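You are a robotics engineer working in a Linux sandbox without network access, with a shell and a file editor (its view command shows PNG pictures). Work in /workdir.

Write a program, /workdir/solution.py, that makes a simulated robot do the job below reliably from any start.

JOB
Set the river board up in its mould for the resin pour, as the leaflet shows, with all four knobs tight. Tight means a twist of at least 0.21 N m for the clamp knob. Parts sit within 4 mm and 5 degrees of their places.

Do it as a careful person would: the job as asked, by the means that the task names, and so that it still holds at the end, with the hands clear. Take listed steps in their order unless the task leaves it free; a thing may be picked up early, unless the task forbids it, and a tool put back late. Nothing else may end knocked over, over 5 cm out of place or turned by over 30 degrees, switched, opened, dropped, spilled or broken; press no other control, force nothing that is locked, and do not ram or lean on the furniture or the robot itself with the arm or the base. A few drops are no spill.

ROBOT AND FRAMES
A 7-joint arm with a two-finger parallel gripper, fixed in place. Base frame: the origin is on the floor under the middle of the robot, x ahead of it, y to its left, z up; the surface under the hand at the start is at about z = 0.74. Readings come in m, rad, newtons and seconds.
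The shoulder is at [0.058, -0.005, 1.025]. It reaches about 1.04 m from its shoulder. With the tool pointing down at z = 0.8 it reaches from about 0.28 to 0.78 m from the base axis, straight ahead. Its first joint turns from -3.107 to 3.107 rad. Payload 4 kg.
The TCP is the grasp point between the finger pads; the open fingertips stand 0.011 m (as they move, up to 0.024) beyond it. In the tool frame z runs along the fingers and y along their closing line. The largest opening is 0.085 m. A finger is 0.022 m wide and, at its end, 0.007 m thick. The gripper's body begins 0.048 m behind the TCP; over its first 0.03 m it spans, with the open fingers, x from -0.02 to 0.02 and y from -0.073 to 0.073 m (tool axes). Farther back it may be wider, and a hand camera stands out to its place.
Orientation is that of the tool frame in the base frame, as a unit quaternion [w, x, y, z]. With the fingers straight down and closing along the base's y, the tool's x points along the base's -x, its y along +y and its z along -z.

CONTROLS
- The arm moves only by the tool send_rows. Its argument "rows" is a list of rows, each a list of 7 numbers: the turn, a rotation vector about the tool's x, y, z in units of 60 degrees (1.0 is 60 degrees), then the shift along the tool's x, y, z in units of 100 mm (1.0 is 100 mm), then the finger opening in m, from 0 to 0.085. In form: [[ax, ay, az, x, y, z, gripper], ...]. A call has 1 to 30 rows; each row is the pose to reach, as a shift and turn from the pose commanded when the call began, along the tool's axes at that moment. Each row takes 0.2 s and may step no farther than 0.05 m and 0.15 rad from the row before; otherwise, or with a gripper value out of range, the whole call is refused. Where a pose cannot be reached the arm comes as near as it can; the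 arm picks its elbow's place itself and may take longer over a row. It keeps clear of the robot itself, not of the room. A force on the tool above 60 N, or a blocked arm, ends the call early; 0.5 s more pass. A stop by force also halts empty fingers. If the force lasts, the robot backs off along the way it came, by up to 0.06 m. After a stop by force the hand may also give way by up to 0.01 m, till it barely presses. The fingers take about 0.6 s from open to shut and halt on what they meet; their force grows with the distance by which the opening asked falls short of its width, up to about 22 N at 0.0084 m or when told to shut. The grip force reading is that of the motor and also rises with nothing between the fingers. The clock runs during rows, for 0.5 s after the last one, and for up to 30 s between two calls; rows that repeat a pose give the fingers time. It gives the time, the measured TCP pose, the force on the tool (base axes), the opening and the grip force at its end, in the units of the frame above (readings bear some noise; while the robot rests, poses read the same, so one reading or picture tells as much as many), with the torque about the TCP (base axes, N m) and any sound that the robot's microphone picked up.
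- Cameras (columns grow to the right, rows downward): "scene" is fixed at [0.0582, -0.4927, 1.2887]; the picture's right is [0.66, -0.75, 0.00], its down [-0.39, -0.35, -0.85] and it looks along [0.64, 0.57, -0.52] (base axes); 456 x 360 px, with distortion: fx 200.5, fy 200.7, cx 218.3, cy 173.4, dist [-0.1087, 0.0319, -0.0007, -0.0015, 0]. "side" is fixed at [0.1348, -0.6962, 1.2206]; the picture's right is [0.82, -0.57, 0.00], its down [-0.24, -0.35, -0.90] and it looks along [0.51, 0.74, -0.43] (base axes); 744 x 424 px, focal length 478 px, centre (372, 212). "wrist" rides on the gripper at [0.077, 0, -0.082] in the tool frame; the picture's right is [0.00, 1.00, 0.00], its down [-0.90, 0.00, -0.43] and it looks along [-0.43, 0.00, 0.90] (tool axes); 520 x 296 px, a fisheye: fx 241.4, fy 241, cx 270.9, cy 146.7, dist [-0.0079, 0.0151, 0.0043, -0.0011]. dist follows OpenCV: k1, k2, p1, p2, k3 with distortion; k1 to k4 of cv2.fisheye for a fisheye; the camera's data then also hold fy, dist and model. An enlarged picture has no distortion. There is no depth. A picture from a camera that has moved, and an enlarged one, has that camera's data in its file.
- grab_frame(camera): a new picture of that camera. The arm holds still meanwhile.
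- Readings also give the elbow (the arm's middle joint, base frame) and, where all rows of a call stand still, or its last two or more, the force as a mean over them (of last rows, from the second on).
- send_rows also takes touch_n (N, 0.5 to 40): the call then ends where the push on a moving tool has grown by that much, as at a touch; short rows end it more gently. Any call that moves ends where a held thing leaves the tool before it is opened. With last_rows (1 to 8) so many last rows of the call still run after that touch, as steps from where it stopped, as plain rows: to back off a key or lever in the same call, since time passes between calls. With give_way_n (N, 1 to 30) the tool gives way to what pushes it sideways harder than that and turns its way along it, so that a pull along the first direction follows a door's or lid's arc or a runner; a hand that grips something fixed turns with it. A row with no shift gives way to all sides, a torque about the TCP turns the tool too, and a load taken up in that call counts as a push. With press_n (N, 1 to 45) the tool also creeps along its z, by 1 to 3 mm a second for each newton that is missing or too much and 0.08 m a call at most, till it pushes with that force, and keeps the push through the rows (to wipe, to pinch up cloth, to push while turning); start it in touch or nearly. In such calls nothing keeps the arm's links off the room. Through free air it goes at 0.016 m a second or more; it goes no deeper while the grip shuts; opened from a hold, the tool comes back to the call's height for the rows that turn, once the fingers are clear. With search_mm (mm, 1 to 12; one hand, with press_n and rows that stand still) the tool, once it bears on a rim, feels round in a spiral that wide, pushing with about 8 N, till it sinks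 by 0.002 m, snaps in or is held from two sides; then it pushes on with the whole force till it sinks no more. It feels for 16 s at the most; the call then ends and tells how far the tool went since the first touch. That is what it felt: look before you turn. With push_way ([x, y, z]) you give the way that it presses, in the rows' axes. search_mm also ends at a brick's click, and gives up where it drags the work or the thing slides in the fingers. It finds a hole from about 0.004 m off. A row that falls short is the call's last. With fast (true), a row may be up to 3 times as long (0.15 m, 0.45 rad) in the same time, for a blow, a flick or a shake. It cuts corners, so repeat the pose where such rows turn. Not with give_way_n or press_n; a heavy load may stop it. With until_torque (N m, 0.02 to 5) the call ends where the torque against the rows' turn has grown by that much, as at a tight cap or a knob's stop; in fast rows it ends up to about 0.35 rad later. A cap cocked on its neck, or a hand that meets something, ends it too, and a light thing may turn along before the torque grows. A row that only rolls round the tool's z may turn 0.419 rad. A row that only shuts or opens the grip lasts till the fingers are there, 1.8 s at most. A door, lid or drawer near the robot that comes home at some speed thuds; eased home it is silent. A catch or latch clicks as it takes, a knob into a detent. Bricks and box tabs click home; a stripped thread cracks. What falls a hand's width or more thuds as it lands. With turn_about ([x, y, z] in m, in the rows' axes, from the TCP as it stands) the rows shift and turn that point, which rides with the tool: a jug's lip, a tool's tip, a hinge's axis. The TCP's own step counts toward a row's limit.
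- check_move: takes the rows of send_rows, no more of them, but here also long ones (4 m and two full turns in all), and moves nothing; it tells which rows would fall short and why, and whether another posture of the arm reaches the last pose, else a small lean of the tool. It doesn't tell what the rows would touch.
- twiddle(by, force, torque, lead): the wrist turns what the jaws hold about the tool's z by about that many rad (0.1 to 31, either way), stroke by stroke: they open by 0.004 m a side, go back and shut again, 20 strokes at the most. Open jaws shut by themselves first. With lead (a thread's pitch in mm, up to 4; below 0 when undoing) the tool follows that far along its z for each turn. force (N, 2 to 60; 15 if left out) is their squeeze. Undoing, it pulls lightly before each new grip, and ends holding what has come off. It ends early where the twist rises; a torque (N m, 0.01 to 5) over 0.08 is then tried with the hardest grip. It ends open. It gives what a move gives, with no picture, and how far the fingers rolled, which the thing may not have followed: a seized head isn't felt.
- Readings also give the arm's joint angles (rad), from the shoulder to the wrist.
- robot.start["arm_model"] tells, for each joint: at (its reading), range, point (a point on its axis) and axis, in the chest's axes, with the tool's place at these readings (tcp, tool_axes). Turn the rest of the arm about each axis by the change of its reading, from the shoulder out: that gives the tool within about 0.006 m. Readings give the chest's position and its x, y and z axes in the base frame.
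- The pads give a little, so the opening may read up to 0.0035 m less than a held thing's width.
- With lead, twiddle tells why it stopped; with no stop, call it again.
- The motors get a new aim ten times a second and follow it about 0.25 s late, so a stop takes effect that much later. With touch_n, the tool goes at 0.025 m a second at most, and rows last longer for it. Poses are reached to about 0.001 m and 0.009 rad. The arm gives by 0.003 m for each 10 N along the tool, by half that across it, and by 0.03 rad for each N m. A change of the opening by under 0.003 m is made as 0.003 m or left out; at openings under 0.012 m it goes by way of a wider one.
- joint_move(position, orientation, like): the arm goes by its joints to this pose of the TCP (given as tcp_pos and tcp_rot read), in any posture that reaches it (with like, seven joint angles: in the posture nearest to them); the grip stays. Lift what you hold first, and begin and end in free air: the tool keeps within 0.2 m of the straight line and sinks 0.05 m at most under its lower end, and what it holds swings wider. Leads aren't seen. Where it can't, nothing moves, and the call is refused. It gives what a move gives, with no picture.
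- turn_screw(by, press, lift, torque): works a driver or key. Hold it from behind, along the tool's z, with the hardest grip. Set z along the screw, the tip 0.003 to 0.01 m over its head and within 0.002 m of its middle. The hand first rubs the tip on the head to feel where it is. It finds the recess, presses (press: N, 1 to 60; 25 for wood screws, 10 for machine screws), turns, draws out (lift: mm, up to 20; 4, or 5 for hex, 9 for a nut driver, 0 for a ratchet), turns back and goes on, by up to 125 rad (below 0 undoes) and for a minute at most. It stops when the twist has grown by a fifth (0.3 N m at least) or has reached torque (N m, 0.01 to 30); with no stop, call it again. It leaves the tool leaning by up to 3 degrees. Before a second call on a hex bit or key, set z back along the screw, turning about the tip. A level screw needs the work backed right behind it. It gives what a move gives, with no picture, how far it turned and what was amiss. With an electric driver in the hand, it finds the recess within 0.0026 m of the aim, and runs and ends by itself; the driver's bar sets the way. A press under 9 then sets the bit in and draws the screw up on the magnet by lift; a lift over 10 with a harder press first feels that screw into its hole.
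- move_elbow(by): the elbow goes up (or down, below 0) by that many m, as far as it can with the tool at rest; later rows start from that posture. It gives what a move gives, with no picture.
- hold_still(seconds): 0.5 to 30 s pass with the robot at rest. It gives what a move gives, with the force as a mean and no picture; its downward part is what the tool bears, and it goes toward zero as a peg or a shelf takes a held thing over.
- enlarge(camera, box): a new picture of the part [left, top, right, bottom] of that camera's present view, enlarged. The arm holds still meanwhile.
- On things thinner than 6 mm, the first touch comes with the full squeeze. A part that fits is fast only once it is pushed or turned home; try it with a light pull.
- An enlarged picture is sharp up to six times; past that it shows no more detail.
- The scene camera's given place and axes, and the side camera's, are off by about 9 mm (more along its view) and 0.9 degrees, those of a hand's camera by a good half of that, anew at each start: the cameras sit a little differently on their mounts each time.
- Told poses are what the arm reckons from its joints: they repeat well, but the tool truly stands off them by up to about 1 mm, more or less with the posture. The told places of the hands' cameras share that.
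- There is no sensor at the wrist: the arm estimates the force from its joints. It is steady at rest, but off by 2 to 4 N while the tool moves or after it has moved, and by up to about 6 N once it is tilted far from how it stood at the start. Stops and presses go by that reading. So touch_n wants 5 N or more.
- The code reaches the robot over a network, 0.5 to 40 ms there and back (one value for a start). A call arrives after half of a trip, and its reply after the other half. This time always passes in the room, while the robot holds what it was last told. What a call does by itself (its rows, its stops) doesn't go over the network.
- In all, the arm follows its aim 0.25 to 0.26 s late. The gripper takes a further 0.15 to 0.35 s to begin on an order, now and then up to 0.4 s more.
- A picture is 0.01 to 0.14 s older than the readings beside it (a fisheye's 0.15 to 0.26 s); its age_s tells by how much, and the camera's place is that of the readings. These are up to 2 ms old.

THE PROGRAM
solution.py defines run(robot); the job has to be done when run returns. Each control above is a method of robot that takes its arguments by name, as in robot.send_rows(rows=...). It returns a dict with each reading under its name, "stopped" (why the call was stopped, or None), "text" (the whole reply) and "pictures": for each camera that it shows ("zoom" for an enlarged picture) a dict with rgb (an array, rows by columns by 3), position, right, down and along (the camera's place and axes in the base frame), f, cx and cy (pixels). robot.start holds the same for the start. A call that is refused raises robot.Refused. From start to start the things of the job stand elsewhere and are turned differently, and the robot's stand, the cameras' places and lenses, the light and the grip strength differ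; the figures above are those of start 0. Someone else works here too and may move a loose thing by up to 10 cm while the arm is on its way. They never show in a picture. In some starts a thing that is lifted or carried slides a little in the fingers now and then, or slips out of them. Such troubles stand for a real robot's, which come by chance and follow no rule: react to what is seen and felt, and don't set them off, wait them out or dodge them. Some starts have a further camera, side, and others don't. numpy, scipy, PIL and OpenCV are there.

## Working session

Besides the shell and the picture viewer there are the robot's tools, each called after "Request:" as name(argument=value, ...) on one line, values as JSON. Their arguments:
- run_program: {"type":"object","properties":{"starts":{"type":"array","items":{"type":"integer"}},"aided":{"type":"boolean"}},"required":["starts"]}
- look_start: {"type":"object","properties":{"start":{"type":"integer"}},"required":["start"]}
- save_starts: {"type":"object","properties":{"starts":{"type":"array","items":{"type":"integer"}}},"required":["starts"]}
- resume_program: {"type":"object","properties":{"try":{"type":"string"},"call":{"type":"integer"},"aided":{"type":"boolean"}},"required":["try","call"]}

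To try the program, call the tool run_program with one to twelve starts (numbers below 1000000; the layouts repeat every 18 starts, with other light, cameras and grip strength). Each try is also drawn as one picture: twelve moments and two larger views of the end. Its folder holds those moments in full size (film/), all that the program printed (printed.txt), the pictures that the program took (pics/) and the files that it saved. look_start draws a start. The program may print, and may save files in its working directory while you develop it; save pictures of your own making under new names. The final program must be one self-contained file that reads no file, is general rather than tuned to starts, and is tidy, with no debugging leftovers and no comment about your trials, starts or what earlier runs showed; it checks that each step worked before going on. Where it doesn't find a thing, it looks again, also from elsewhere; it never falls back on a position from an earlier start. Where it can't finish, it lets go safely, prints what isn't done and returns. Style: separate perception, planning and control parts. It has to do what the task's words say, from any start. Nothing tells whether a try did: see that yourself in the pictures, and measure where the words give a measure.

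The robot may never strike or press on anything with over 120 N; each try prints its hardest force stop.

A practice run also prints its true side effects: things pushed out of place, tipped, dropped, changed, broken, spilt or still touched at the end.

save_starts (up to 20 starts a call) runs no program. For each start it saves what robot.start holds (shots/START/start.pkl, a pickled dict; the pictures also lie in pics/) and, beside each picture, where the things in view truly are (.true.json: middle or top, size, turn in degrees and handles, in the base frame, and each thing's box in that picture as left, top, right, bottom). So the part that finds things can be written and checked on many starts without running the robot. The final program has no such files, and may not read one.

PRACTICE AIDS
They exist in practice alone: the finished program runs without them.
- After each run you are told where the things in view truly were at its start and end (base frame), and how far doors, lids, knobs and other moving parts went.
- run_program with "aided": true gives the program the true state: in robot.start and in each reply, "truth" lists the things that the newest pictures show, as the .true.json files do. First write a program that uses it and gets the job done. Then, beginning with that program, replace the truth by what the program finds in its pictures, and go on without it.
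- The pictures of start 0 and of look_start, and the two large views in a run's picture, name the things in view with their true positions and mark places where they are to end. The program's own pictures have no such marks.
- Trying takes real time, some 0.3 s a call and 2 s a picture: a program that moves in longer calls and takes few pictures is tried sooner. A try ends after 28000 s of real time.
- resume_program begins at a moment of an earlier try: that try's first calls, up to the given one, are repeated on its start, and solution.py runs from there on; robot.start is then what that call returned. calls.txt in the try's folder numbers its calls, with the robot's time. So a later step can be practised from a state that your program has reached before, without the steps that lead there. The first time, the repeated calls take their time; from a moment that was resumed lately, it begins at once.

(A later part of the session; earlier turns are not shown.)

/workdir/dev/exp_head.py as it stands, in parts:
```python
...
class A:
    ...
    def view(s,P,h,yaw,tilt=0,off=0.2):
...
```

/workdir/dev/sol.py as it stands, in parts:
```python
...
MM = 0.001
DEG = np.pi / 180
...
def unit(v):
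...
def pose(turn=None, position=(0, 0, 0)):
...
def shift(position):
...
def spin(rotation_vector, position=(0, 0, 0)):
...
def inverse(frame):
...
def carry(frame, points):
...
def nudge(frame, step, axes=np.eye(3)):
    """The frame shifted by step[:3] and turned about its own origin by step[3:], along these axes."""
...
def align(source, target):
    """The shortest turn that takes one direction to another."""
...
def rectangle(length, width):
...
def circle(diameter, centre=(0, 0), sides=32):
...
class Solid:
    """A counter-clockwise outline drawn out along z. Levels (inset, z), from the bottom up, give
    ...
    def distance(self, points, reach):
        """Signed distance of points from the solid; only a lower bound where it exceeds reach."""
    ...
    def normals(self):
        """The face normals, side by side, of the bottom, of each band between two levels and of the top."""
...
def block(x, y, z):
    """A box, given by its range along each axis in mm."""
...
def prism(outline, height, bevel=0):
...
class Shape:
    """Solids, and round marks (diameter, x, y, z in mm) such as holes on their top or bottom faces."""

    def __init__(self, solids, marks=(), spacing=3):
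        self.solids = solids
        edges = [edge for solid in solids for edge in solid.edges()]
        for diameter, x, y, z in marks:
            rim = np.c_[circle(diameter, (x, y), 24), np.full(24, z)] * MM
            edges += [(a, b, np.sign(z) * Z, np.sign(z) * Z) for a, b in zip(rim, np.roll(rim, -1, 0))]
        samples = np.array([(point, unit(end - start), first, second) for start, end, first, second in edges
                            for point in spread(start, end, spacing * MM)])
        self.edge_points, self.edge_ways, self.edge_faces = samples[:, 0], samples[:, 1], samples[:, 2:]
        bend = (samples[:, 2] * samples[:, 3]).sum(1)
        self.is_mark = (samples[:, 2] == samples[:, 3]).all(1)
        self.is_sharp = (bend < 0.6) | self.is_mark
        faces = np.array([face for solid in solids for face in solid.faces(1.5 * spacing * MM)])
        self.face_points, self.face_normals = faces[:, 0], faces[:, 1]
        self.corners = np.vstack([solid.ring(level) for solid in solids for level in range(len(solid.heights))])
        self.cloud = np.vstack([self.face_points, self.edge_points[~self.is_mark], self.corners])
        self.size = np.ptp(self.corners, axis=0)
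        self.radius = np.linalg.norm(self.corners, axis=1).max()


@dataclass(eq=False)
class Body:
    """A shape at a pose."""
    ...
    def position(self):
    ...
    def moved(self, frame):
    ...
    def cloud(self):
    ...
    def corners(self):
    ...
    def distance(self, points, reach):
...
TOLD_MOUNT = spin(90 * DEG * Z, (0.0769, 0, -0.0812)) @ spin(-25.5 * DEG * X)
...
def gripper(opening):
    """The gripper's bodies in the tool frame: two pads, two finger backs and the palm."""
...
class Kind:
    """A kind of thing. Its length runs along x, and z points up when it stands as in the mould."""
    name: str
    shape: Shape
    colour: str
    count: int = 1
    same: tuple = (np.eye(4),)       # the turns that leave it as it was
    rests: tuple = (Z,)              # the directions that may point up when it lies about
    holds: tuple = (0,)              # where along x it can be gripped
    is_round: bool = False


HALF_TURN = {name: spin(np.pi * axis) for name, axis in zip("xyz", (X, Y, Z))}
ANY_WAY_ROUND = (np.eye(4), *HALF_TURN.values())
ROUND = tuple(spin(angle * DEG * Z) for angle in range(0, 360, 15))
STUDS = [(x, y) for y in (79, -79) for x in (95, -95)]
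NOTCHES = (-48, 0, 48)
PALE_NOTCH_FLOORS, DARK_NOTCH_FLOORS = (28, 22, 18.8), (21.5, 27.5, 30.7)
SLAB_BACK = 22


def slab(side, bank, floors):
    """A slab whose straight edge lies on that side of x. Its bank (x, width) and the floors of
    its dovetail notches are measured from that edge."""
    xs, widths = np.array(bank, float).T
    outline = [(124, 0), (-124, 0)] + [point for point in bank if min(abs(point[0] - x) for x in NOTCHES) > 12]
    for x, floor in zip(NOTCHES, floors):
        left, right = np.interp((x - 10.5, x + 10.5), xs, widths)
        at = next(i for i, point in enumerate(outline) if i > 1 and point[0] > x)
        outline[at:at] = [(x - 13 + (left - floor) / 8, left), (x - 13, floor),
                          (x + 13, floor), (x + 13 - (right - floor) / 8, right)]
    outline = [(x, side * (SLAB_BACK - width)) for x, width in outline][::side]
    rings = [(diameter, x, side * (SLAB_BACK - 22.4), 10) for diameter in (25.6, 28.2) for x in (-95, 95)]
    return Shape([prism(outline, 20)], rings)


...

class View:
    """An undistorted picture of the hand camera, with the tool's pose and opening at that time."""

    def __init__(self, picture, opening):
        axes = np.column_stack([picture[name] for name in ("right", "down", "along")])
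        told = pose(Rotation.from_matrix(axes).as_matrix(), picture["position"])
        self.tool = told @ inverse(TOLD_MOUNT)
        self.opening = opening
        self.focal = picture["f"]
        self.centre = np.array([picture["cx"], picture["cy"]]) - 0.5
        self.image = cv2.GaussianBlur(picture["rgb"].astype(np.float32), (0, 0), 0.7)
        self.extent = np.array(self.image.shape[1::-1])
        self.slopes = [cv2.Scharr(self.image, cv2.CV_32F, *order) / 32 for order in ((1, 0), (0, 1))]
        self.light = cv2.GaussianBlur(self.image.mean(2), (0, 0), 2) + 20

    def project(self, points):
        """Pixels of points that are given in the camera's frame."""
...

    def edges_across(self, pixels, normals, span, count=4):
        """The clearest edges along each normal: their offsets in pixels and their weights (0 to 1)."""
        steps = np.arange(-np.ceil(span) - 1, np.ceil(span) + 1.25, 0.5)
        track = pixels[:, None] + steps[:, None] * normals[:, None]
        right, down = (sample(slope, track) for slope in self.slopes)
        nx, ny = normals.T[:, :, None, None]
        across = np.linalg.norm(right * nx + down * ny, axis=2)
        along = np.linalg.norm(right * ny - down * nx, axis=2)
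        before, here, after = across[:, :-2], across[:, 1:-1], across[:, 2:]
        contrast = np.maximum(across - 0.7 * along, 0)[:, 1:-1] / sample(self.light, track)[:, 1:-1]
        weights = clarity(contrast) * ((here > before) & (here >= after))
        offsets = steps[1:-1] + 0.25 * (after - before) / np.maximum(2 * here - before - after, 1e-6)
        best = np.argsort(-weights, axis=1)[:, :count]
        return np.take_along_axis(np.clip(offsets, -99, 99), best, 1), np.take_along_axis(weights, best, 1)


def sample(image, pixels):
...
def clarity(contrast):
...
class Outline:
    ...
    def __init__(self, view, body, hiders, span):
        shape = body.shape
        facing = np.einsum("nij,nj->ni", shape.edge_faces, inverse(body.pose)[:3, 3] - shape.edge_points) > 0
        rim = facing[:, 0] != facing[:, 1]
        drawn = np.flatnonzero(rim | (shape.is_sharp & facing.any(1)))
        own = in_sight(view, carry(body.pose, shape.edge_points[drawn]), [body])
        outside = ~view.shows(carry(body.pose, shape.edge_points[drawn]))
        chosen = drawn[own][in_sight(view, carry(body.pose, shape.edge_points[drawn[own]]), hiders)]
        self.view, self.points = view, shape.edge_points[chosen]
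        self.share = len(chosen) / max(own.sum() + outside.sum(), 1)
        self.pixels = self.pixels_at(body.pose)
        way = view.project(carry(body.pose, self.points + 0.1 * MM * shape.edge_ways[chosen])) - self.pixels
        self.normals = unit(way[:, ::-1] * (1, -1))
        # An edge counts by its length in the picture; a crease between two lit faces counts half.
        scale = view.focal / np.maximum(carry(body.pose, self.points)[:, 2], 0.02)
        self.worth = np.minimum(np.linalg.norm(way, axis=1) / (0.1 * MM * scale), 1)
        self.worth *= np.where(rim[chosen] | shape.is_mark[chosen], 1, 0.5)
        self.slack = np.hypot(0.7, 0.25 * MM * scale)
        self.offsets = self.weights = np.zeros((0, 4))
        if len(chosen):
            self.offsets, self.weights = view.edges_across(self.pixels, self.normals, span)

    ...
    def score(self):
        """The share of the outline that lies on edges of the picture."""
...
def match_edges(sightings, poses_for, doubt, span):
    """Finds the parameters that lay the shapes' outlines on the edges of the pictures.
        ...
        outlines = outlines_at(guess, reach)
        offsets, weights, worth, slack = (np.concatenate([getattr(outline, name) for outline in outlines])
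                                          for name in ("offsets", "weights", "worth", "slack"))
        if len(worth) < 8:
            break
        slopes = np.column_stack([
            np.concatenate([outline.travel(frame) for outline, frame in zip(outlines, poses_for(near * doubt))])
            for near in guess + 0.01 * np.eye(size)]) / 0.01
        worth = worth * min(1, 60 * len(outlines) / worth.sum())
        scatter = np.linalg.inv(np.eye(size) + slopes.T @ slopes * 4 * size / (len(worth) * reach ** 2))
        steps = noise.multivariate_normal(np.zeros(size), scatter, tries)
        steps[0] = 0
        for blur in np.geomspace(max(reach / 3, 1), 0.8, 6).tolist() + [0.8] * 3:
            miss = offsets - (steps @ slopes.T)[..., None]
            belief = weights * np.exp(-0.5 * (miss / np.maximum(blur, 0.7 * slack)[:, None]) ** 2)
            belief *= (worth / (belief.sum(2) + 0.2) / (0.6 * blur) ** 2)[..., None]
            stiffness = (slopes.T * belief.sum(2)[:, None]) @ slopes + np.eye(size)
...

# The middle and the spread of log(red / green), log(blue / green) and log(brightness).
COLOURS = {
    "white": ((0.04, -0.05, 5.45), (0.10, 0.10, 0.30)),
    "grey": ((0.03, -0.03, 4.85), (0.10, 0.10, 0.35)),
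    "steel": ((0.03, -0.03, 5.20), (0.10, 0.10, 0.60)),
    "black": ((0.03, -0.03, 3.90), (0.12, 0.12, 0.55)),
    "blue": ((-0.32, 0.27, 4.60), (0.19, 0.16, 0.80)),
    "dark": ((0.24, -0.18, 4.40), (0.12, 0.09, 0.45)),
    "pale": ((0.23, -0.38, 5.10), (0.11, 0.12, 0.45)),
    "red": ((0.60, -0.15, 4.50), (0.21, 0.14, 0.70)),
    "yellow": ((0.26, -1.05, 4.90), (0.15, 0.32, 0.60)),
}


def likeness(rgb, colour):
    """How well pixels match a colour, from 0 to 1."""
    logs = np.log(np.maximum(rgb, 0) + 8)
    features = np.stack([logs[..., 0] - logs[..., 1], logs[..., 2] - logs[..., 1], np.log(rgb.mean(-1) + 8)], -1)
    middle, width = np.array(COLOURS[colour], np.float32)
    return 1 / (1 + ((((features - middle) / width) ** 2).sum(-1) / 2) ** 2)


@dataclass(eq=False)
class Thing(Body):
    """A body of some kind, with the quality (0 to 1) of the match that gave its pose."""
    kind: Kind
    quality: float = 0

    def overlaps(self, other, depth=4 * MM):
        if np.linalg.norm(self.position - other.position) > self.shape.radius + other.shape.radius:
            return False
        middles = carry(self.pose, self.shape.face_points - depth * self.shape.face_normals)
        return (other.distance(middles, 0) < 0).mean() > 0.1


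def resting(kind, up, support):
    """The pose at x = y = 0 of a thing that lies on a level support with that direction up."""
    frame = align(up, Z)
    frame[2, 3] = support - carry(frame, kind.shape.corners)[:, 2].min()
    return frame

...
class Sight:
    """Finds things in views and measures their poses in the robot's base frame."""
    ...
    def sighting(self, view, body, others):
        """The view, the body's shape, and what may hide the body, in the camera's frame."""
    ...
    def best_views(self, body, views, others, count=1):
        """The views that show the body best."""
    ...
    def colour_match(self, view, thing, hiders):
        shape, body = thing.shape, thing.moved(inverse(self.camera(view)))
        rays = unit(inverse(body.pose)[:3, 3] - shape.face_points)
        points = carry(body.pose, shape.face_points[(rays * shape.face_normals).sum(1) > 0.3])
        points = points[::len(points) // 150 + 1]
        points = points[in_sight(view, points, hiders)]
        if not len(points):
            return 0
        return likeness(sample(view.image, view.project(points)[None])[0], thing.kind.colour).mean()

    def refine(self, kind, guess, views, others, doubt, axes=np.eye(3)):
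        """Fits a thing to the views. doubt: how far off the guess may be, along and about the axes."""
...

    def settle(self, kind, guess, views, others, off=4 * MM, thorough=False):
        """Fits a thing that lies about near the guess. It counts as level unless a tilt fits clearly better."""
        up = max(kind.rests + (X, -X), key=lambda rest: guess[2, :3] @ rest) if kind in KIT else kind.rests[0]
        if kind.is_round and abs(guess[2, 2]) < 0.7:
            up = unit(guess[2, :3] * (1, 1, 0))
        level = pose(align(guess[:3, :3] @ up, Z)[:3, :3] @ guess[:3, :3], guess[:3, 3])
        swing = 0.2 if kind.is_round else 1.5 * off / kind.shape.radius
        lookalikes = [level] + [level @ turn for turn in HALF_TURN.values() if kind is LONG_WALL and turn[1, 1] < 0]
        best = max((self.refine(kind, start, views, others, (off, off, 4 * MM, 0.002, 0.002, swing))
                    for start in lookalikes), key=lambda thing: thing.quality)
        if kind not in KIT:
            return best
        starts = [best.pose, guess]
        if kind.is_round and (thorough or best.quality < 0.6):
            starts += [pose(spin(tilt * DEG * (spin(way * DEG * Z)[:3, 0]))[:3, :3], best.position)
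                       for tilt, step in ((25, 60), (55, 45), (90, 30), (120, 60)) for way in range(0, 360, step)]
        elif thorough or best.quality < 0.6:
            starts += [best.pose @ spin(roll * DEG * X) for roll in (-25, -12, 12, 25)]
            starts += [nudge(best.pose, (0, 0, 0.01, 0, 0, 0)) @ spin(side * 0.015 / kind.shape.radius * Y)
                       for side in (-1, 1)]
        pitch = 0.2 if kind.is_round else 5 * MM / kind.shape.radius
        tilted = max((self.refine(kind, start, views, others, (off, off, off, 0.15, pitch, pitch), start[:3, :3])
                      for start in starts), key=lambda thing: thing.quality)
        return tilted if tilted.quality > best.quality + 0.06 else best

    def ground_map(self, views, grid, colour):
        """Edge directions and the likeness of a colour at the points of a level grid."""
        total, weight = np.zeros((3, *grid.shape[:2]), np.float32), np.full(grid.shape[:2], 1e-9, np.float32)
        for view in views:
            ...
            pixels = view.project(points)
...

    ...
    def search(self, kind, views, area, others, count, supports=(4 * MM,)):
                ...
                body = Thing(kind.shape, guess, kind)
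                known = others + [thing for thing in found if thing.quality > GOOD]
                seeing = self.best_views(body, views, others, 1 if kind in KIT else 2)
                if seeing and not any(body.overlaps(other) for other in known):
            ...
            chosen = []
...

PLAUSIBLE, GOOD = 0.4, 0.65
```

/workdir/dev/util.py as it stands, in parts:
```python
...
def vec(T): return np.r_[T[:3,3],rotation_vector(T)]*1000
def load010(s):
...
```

View /workdir/tmp/m.png

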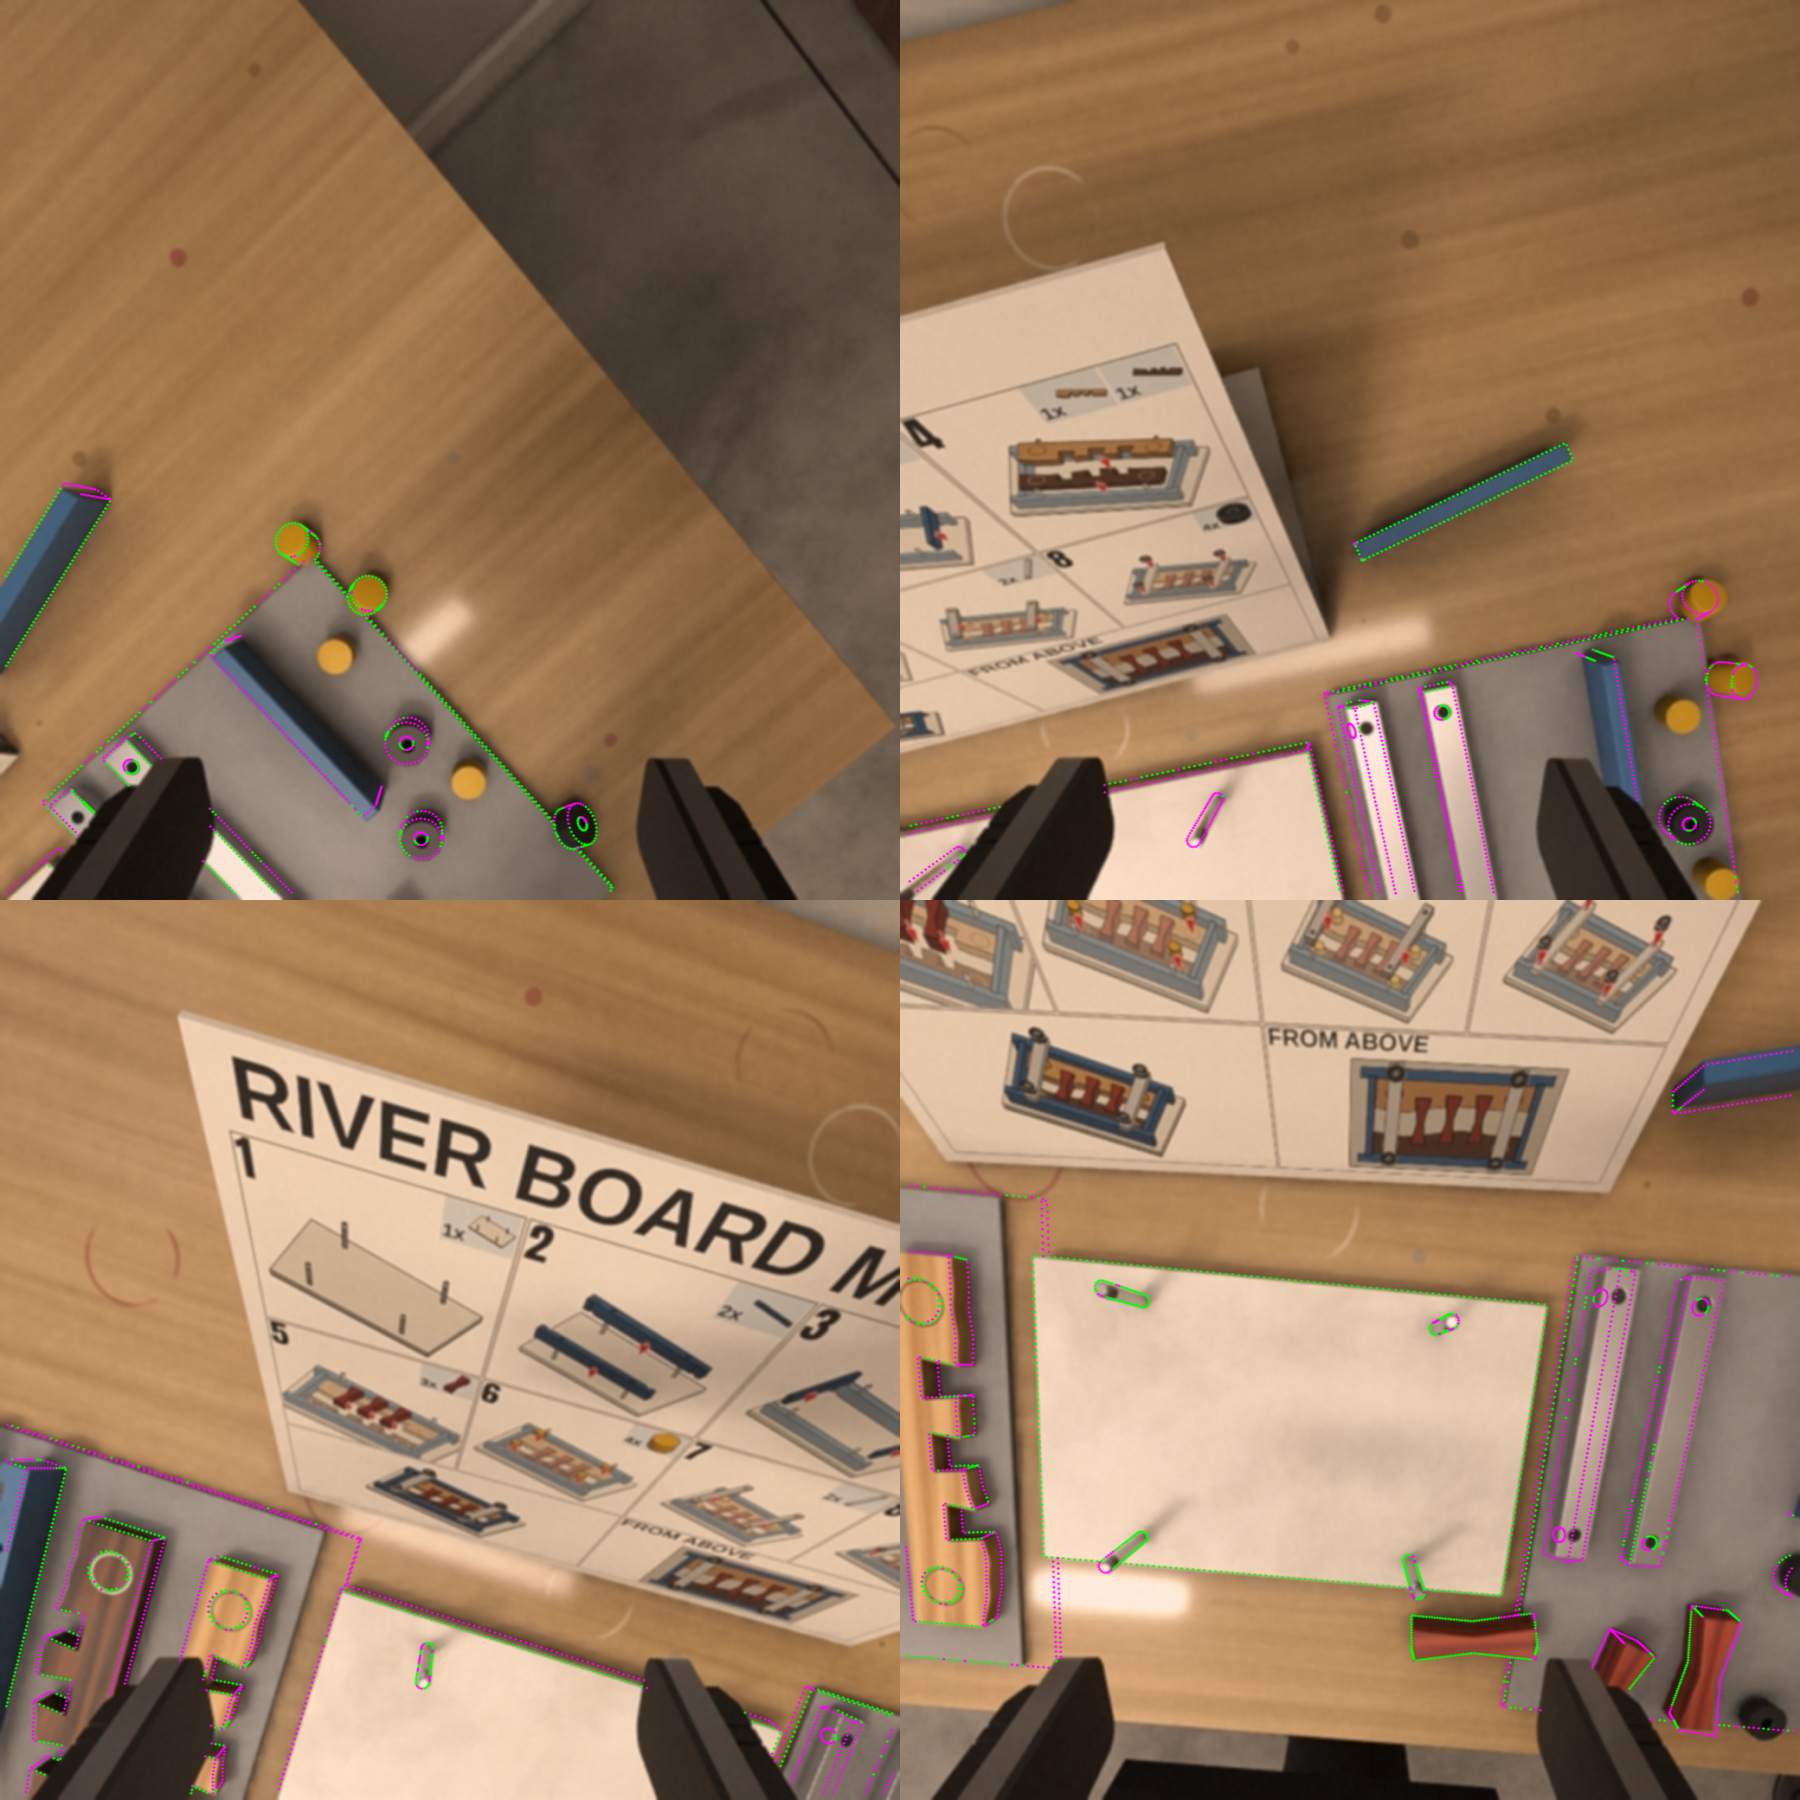

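```bash
cd /workdir && python - <<'E'
import re
s=open('src/3_vision.py').read()
s=s.replace('''class View:
    """An undistorted picture of the hand camera, with the tool's pose and opening at that time."""

    def __init__(self, picture, opening):''','''# The middle and the spread of log(red / green), log(blue / green) and log(brightness).
COLOURS = {
    "white": ((0.0, -0.02, 5.40), (0.09, 0.09, 0.45)),
    "grey": ((-0.01, 0.02, 4.75), (0.07, 0.08, 0.45)),
    "steel": ((0.0, 0.01, 5.00), (0.08, 0.09, 0.80)),
    "black": ((0.0, 0.0, 3.80), (0.11, 0.11, 0.65)),
    "blue": ((-0.38, 0.33, 4.40), (0.21, 0.17, 0.90)),
    "dark": ((0.22, -0.14, 4.20), (0.13, 0.10, 0.65)),
    "pale": ((0.21, -0.36, 4.95), (0.10, 0.14, 0.65)),
    "red": ((0.60, -0.12, 4.35), (0.23, 0.14, 0.80)),
    "yellow": ((0.23, -1.05, 4.75), (0.15, 0.33, 0.70)),
    "any": ((0, 0, 0), (99, 99, 99)),
}


def colour_features(rgb):
    logs = np.log(rgb + 8)
    return np.stack([logs[..., 0] - logs[..., 1], logs[..., 2] - logs[..., 1], np.log(rgb.mean(-1) + 8)], -1)


def likeness(rgb, colour):
    """How well pixels match a colour, from 0 to 1."""
    middle, width = np.array(COLOURS[colour], np.float32)
    return 1 / (1 + ((((colour_features(rgb) - middle) / width) ** 2).sum(-1) / 2) ** 2)


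def white_balance(pictures):
    """The gains that make the nearly grey pixels of the pictures grey."""
    pixels = np.vstack([picture["rgb"][::6, ::6].reshape(-1, 3) for picture in pictures]).astype(float)
    tints = colour_features(pixels[(pixels.min(1) > 50) & (pixels.max(1) < 245)])[:, :2]
    cast = np.zeros(2)
    for _ in range(6):
        cast = np.average(tints, 0, np.exp(-((tints - cast) ** 2).sum(1) / (2 * 0.07 ** 2)))
    gains = np.exp([-cast[0], 0, -cast[1]])
    return gains / gains.mean()


class View:
    """An undistorted picture of the hand camera, with the tool's pose and opening at that time."""

    def __init__(self, picture, opening, gains):''')
s=s.replace('picture["rgb"].astype(np.float32), (0, 0)','(picture["rgb"] * gains).astype(np.float32), (0, 0)')
s=s.replace('''    def edges_across(self, pixels, normals, span, count=4):
        """The clearest edges along each normal: their offsets in pixels and their weights (0 to 1)."""''','''    def edges_across(self, pixels, normals, span, colour, coloured, count=4):
        """The clearest edges along each normal: their offsets in pixels and their weights (0 to 1).
        Where coloured is set, an edge should have the colour on the side that its normal points to."""''')
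s=s.replace('''        weights = clarity(contrast) * ((here > before) & (here >= after))
''','''        inner = likeness(sample(self.image, track[:, 1:-1] + 2.5 * normals[:, None]), colour)
        weights = clarity(contrast) * ((here > before) & (here >= after))
        weights *= np.where(coloured[:, None], np.minimum(0.3 + 1.5 * inner, 1), 1)
''')
s=s.replace('''        self.normals = unit(way[:, ::-1] * (1, -1))
''','''        inward = self.points - 0.1 * MM * shape.edge_faces[chosen].sum(1)
        self.normals = unit(way[:, ::-1] * (1, -1))
        self.normals[((view.project(carry(body.pose, inward)) - self.pixels) * self.normals).sum(1) < 0] *= -1
''')
s=s.replace('view.edges_across(self.pixels, self.normals, span)','view.edges_across(self.pixels, self.normals, span,\n                                                           shape.colour, ~shape.is_mark[chosen])')
s=s.replace('60 * len(outlines)','30 * len(outlines)')
open('src/3_vision.py','w').write(s)

s=open('src/1_geometry.py').read()
s=s.replace('''    def __init__(self, solids, marks=(), spacing=3):
        self.solids = solids''','''    def __init__(self, solids, colour="any", marks=(), spacing=3):
        self.solids, self.colour = solids, colour''')
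open('src/1_geometry.py','w').write(s)

s=open('src/2_models.py').read()
s=s.replace('    colour: str\n','')
s=s[:s.index('def slab(')]+'''def slab(colour, side, bank, floors):
    """A slab whose straight edge lies on that side of x. Its bank (x, width) and the floors of
    its dovetail notches are measured from that edge."""
    xs, widths = np.array(bank, float).T
    outline = [(124, 0), (-124, 0)] + [point for point in bank if min(abs(point[0] - x) for x in NOTCHES) > 12]
    for x, floor in zip(NOTCHES, floors):
        left, right = np.interp((x - 10.5, x + 10.5), xs, widths)
        at = next(i for i, point in enumerate(outline) if i > 1 and point[0] > x)
        outline[at:at] = [(x - 13 + (left - floor) / 8, left), (x - 13, floor),
                          (x + 13, floor), (x + 13 - (right - floor) / 8, right)]
    outline = [(x, side * (SLAB_BACK - width)) for x, width in outline][::side]
    rings = [(diameter, x, 0, 10) for diameter in (25.2, 28.6) for x in (-95, 95)]
    return Shape([prism(outline, 20)], colour, rings)


def holes(diameter, pitch, height):
    return [(diameter, x * pitch / 2, 0, z * height / 2) for x in (-1, 1) for z in (-1, 1)]


ALONG = (0, 20, -20, 40, -40, 60, -60)
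BASE = Kind("base", Shape([block((-165, 165), (-100, 100), (-20, 0))]
                          + [Solid(circle(8, stud, 16), [(0, 0), (0, 70), (1, 71)]) for stud in STUDS],
                          "white", spacing=4), same=(np.eye(4), HALF_TURN["z"]))
TRAYS = [Kind("tray", Shape([prism(rectangle(330, width), 8)], "grey", spacing=4), same=ANY_WAY_ROUND)
         for width in (270, 260)]
LEAFLET = Kind("leaflet", Shape([prism(rectangle(420, 297), 4)], "white", spacing=6),
               rests=(np.array([0, np.cos(30 * DEG), np.sin(30 * DEG)]),))
LONG_WALL = Kind("long wall", Shape([prism([
    (-150, -9), (150, -9), (150, 9), (137.4, 9), (137.4, 4), (124.6, 4), (124.6, 9),
    (-124.6, 9), (-124.6, 4), (-137.4, 4), (-137.4, 9), (-150, 9)], 40)], "blue", holes(9, 190, 40)),
    2, (np.eye(4), HALF_TURN["y"]), (Z, Y, -Y), ALONG)
SHORT_WALL = Kind("short wall", Shape([prism(rectangle(148.8, 12), 40, 1)], "blue"), 2, ANY_WAY_ROUND, (Z, Y), ALONG)
PALE_SLAB = Kind("pale slab", slab("pale", 1, [
    (-124, 49.4), (-117, 50.4), (-100, 53.8), (-86, 54.2), (-74, 54.8), (-66, 53.8), (-58, 51.6), (-37.5, 47.8),
    (-24, 44), (-10.5, 42.4), (10.5, 40.7), (20, 41.2), (30, 40.9), (37.5, 41.7), (58, 42.5), (76, 43.9),
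    (93, 42.1), (109, 43.1), (124, 43.1)], PALE_NOTCH_FLOORS), rests=(Z, -Z, -Y, Y), holds=(24, -24))
DARK_SLAB = Kind("dark slab", slab("dark", -1, [
    (-124, 44.6), (-117, 43.8), (-107, 42), (-91, 41), (-82, 39.2), (-75, 38.4), (-66, 39.4), (-59, 39.7),
    (-37.5, 42.9), (-30, 44.9), (-20, 46.5), (-10.5, 49.7), (10, 52.3), (25, 53.8), (32, 53.2), (37.5, 52.2),
    (58.5, 50.6), (67, 49), (76, 48), (88, 48.4), (101, 47.2), (111, 48.1), (118, 48.5), (124, 47.7)],
    DARK_NOTCH_FLOORS), rests=(Z, -Z, Y, -Y), holds=(24, -24))
KEY = Kind("key", Shape([prism([(-44, -12.5), (0, -7), (44, -12.5), (44, 12.5), (0, 7), (-44, 12.5)], 30, 1)],
                        "red", spacing=2), 3, ANY_WAY_ROUND, (Z, Y), (0, 15, -15, 30, -30))
PAD = Kind("pad", Shape([prism(circle(24), 20)], "yellow", spacing=2), 4,
           ROUND + tuple(turn @ HALF_TURN["x"] for turn in ROUND), (Z, X), is_round=True)
BAR = Kind("bar", Shape([prism(rectangle(192, 22), 16)], "steel", holes(10.4, 158, 16)),
           2, ANY_WAY_ROUND, (Z, Y), ALONG[:5])
KNOB = Kind("knob", Shape([Solid(circle(30), [(7, -13), (7, -7), (0, -7), (0, 7)])], "black",
                          [(9.5, 0, 0, 7), (8, 0, 0, -13)], spacing=2), 4, ROUND, (Z, X, -Z), is_round=True)
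KIT = (LONG_WALL, PALE_SLAB, DARK_SLAB, BAR, SHORT_WALL, KEY, PAD, KNOB)
'''
s=s.replace('SLAB_BACK = 22\n','SLAB_BACK = 22.4\n')
open('src/2_models.py','w').write(s)

s=open('src/4_sight.py').read()
s='\n\nPLAUSIBLE, GOOD = 0.35, 0.6      # qualities of a match\n\n\n'+s[s.index('@dataclass(eq=False)\nclass Thing'):s.index('\n\nPLAUSIBLE, GOOD')]
s=s.replace('thing.kind.colour','shape.colour').replace('kind.colour','kind.shape.colour')
a=s.index('    def settle('); b=s.index('    def ground_map')
s=s[:a]+'''    def levels_under(self, body, others):
        """The heights of the table and of the other things' tops beneath a body, the likeliest first."""
        points = np.vstack([body.cloud()[::7], np.tile(body.position, (len(body.shape.cloud) // 7, 1))])
        heights = np.full(len(points), self.table)
        for other in others:
            top = other.position[2] if other.kind is BASE else other.corners()[:, 2].max()
            if other.kind is not LEAFLET:
                over = other.distance(points * (1, 1, 0) + (0, 0, top - MM), 0) < 0
                heights[over] = np.maximum(heights[over], top)
        levels, counts = np.unique(heights.round(3), return_counts=True)
        return levels[np.argsort(-counts)[:2]]

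    def settle(self, kind, guess, views, others, off=4 * MM, thorough=False):
        """Fits a thing that lies about near the guess. It counts as level unless a tilt fits clearly better."""
        def best_of(starts, doubt, own_axes=False):
            return max((self.refine(kind, start, views, others, doubt, start[:3, :3] if own_axes else np.eye(3))
                        for start in starts), key=lambda thing: thing.quality)

        up = max(kind.rests + (X, -X), key=lambda rest: guess[2, :3] @ rest) if kind in KIT else kind.rests[0]
        if kind.is_round and abs(guess[2, 2]) < 0.7:
            up = unit(guess[2, :3] * (1, 1, 0))
        level = align(guess[:3, :3] @ up, Z) @ pose(guess[:3, :3])
        height = resting(kind, up, 0)[2, 3]
        supports = self.levels_under(Body(kind.shape, guess), others) if kind in KIT else [self.table]
        starts = [shift((*guess[:2, 3], support + height)) @ level @ turn for support in supports
                  for turn in ((np.eye(4), HALF_TURN["z"]) if kind is LONG_WALL else (np.eye(4),))]
        swing = 0.2 if kind.is_round else 1.5 * off / kind.shape.radius
        flat = best_of(starts, (off, off, 0.5 * MM, 0.002, 0.002, swing))
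        if kind not in KIT or (len(supports) == 1 and flat.quality > GOOD and not thorough):
            return flat
        starts = [flat.pose, guess]
        if kind.is_round:
            tilts = ((25, 60), (55, 45), (90, 30), (120, 60)) if thorough else ((25, 90),)
            starts += [spin(tilt * DEG * spin(way * DEG * Z)[:3, 0], flat.position)
                       for tilt, step in tilts for way in range(0, 360, step)]
        elif thorough and flat.quality < GOOD:
            starts += [flat.pose @ spin(roll * DEG * X) for roll in (-25, -12, 12, 25)]
            starts += [shift(0.01 * Z) @ flat.pose @ spin(side * 0.015 / kind.shape.radius * Y) for side in (-1, 1)]
        pitch = 0.2 if kind.is_round else 5 * MM / kind.shape.radius
        tilted = best_of(starts, (off, off, off, 0.2 if kind.is_round else 0.1, pitch, pitch), own_axes=True)
        return tilted if tilted.quality > flat.quality + 0.08 else flat

'''+s[b:]
s=s.replace('seeing = self.best_views(body, views, others, 1 if kind in KIT else 2)','seeing = self.best_views(body, views, others, 3)')
s=s.replace('''                known = others + [thing for thing in found if thing.quality > GOOD]
''','''                known = [thing for thing in others + found if thing.kind in KIT and thing.quality > GOOD]
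''')
open('src/4_sight.py','w').write(s)
s=open('dev/util.py').read()
s+='''
def views010(log,tag='s'):
    g=white_balance([l['pic'] for l in log if l['tag']=='s'])
    return [View(l['pic'],l['width'],g) for l in log if l['tag']==tag]
'''
open('dev/util.py','w').write(s)
E
cat > dev/t7.py <<'E'
from util import *
import sol
# calibrate with fingers + one base view, then measure leaflet / trays
res={}
old=pickle.load(open('tmp/mounts.pkl','rb'))
for s in (1,2,5,6,10,13,14,16):
    M0,B,log=load010(s); vb=views010(log,'b')[0]; vf=views010(log,'f')[0]
    M=TOLD_MOUNT; pads=gripper(vf.opening)[:2]
    def S(M): return [(vf,p.shape,[b.moved(inverse(M)) for b in gripper(vf.opening)[2:]]) for p in pads]
    for d,span in ((.006,45),(.003,12)):
        x,O=match_edges(S(M),lambda x:[inverse(nudge(M,x))@p.pose for p in pads],[d]*3+[.004]*3,span); M=nudge(M,x)
    Sg=Sight(0.74); Sg.mount=M
    Bt=Sg.refine(BASE,B,[vb],[],[.006]*3+[.012]*2+[.02]).pose
    B0=pose(align(Bt[:3,2],Z)[:3,:3]@Bt[:3,:3],Bt[:3,3])
    for span in (10,3):
        x,O=match_edges(S(M)+[Sg.sighting(vb,Body(BASE.shape,B0),[])],lambda x:[inverse(nudge(M,x[:6]))@p.pose for p in pads]+[inverse(vb.tool@nudge(M,x[:6]))@nudge(B0,np.r_[x[6:9],0,0,x[9]])],[.002]*3+[.01]*3+[.004]*3+[.01],span)
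        M=nudge(M,x[:6]); B0=nudge(B0,np.r_[x[6:9],0,0,x[9]])
    print(s,np.round([o.score() for o in O],2),vec(M@inverse(M0)).round(1),(B0[:3,3]*1000).round(1),white_balance([l['pic'] for l in log]).round(2))
    res[s]=(M,B0)
pickle.dump(res,open('tmp/mounts2.pkl','wb'))
E
python dev/t7.py
```

```text
1 [0.9  0.91 0.82] [-0.3  0.   0.7 -0.3  1.5  2.3] [629.6  30.6 759.3] [0.97 0.99 1.04]
2 [0.91 0.92 0.85] [-0.2 -0.2  0.5 -0.4  0.7  3.6] [529.7 129.7 759.3] [0.99 1.   1.01]
5 [0.9  0.9  0.84] [-0.7  0.4 -0.4 -0.1 -1.  -1.5] [548.9 131.6 760.2] [0.94 0.99 1.08]
6 [0.93 0.92 0.86] [ 0.2  0.2 -1.1  0.3 -2.   5. ] [480.2  80.1 759.6] [0.87 0.99 1.13]
10 [0.92 0.93 0.87] [-0.6  0.2  0.2  0.   0.4 -1.4] [430.4  80.9 759.9] [0.94 1.   1.06]
13 [0.87 0.89 0.83] [-0.4  0.3  0.4  0.2  0.4 -4.5] [436.9 230.9 759.6] [1.   0.99 1.02]
14 [0.92 0.93 0.84] [-0.8  0.6 -0.   0.6 -2.3 -5.1] [501.4  86.3 759.8] [0.94 1.   1.06]
16 [0.91 0.91 0.85] [-0.3 -0.1  0.4  0.1  0.4  2. ] [579.4 229.5 759.5] [0.94 0.99 1.07]
```

```bash
cd /workdir && ls -la . src dev tmp | head -120 && wc -l src/*.py
```

```text
.:
total 44
drwxr-xr-x  9 agent agent 4096 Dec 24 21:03 .
drwxr-xr-x 22 root  root  4096 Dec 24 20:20 ..
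drwxr-xr-x  2 agent agent 4096 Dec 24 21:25 dev
drwxr-xr-x  2 agent agent 4096 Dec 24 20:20 pics
drwxr-xr-x 25 agent agent 4096 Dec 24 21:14 runs
drwxr-xr-x 20 agent agent 4096 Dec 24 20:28 shots
-rw-r--r--  1 agent agent 6624 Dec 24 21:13 solution.py
drwxr-xr-x  2 agent agent 4096 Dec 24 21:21 src
drwxr-xr-x  3 agent agent 4096 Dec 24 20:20 start0
drwxr-xr-x  2 agent agent 4096 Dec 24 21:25 tmp

dev:
total 128
drwxr-xr-x 2 agent agent  4096 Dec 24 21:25 .
drwxr-xr-x 9 agent agent  4096 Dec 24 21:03 ..
-rw-r--r-- 1 agent agent   642 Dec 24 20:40 an1.py
-rw-r--r-- 1 agent agent  2717 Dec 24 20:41 an2.py
-rw-r--r-- 1 agent agent  1197 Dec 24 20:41 an3.py
-rw-r--r-- 1 agent agent   873 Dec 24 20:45 an4.py
-rw-r--r-- 1 agent agent  3045 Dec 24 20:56 an5.py
-rw-r--r-- 1 agent agent  1015 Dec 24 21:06 an6.py
-rw-r--r-- 1 agent agent  1217 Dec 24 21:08 an7.py
-rw-r--r-- 1 agent agent   801 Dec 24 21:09 an8.py
-rw-r--r-- 1 agent agent   284 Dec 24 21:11 build.py
-rw-r--r-- 1 agent agent  4917 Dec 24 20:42 exp_head.py
-rw-r--r-- 1 agent agent  1707 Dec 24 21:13 exp_survey.py
-rw-r--r-- 1 agent agent 38906 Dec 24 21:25 sol.py
-rw-r--r-- 1 agent agent  1059 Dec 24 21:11 t1.py
-rw-r--r-- 1 agent agent  1572 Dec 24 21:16 t2.py
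-rw-r--r-- 1 agent agent  1293 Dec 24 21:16 t3.py
-rw-r--r-- 1 agent agent   891 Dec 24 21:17 t4.py
-rw-r--r-- 1 agent agent  1998 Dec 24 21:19 t5.py
-rw-r--r-- 1 agent agent  1242 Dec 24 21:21 t6.py
-rw-r--r-- 1 agent agent  1248 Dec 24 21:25 t7.py
-rw-r--r-- 1 agent agent  1899 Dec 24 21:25 util.py

src:
total 56
drwxr-xr-x 2 agent agent  4096 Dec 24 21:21 .
drwxr-xr-x 9 agent agent  4096 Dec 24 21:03 ..
-rw-r--r-- 1 agent agent 10320 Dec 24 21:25 1_geometry.py
-rw-r--r-- 1 agent agent  6128 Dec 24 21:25 2_models.py
-rw-r--r-- 1 agent agent  9691 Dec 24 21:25 3_vision.py
-rw-r--r-- 1 agent agent 12767 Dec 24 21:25 4_sight.py

tmp:
total 22000
drwxr-xr-x 2 agent agent    4096 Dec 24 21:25 .
drwxr-xr-x 9 agent agent    4096 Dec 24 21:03 ..
-rw-r--r-- 1 agent agent    1385 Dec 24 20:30 exp_head.py
-rw-r--r-- 1 agent agent 3319286 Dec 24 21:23 m.png
-rw-r--r-- 1 agent agent 2316870 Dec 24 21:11 m1.png
-rw-r--r-- 1 agent agent 2178680 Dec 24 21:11 m13.png
-rw-r--r-- 1 agent agent 3248660 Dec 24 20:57 m2.png
-rw-r--r-- 1 agent agent 1460796 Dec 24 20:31 m3.png
-rw-r--r-- 1 agent agent 1423110 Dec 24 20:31 m4.png
-rw-r--r-- 1 agent agent     740 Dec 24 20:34 mont.py
-rw-r--r-- 1 agent agent    2714 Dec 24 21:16 mounts.pkl
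-rw-r--r-- 1 agent agent    2714 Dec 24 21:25 mounts2.pkl
-rw-r--r-- 1 agent agent 2845592 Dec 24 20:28 side0.png
-rw-r--r-- 1 agent agent 2817452 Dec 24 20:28 side1.png
-rw-r--r-- 1 agent agent 2876989 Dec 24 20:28 side2.png
  244 src/1_geometry.py
  107 src/2_models.py
  182 src/3_vision.py
  214 src/4_sight.py
  747 total
```

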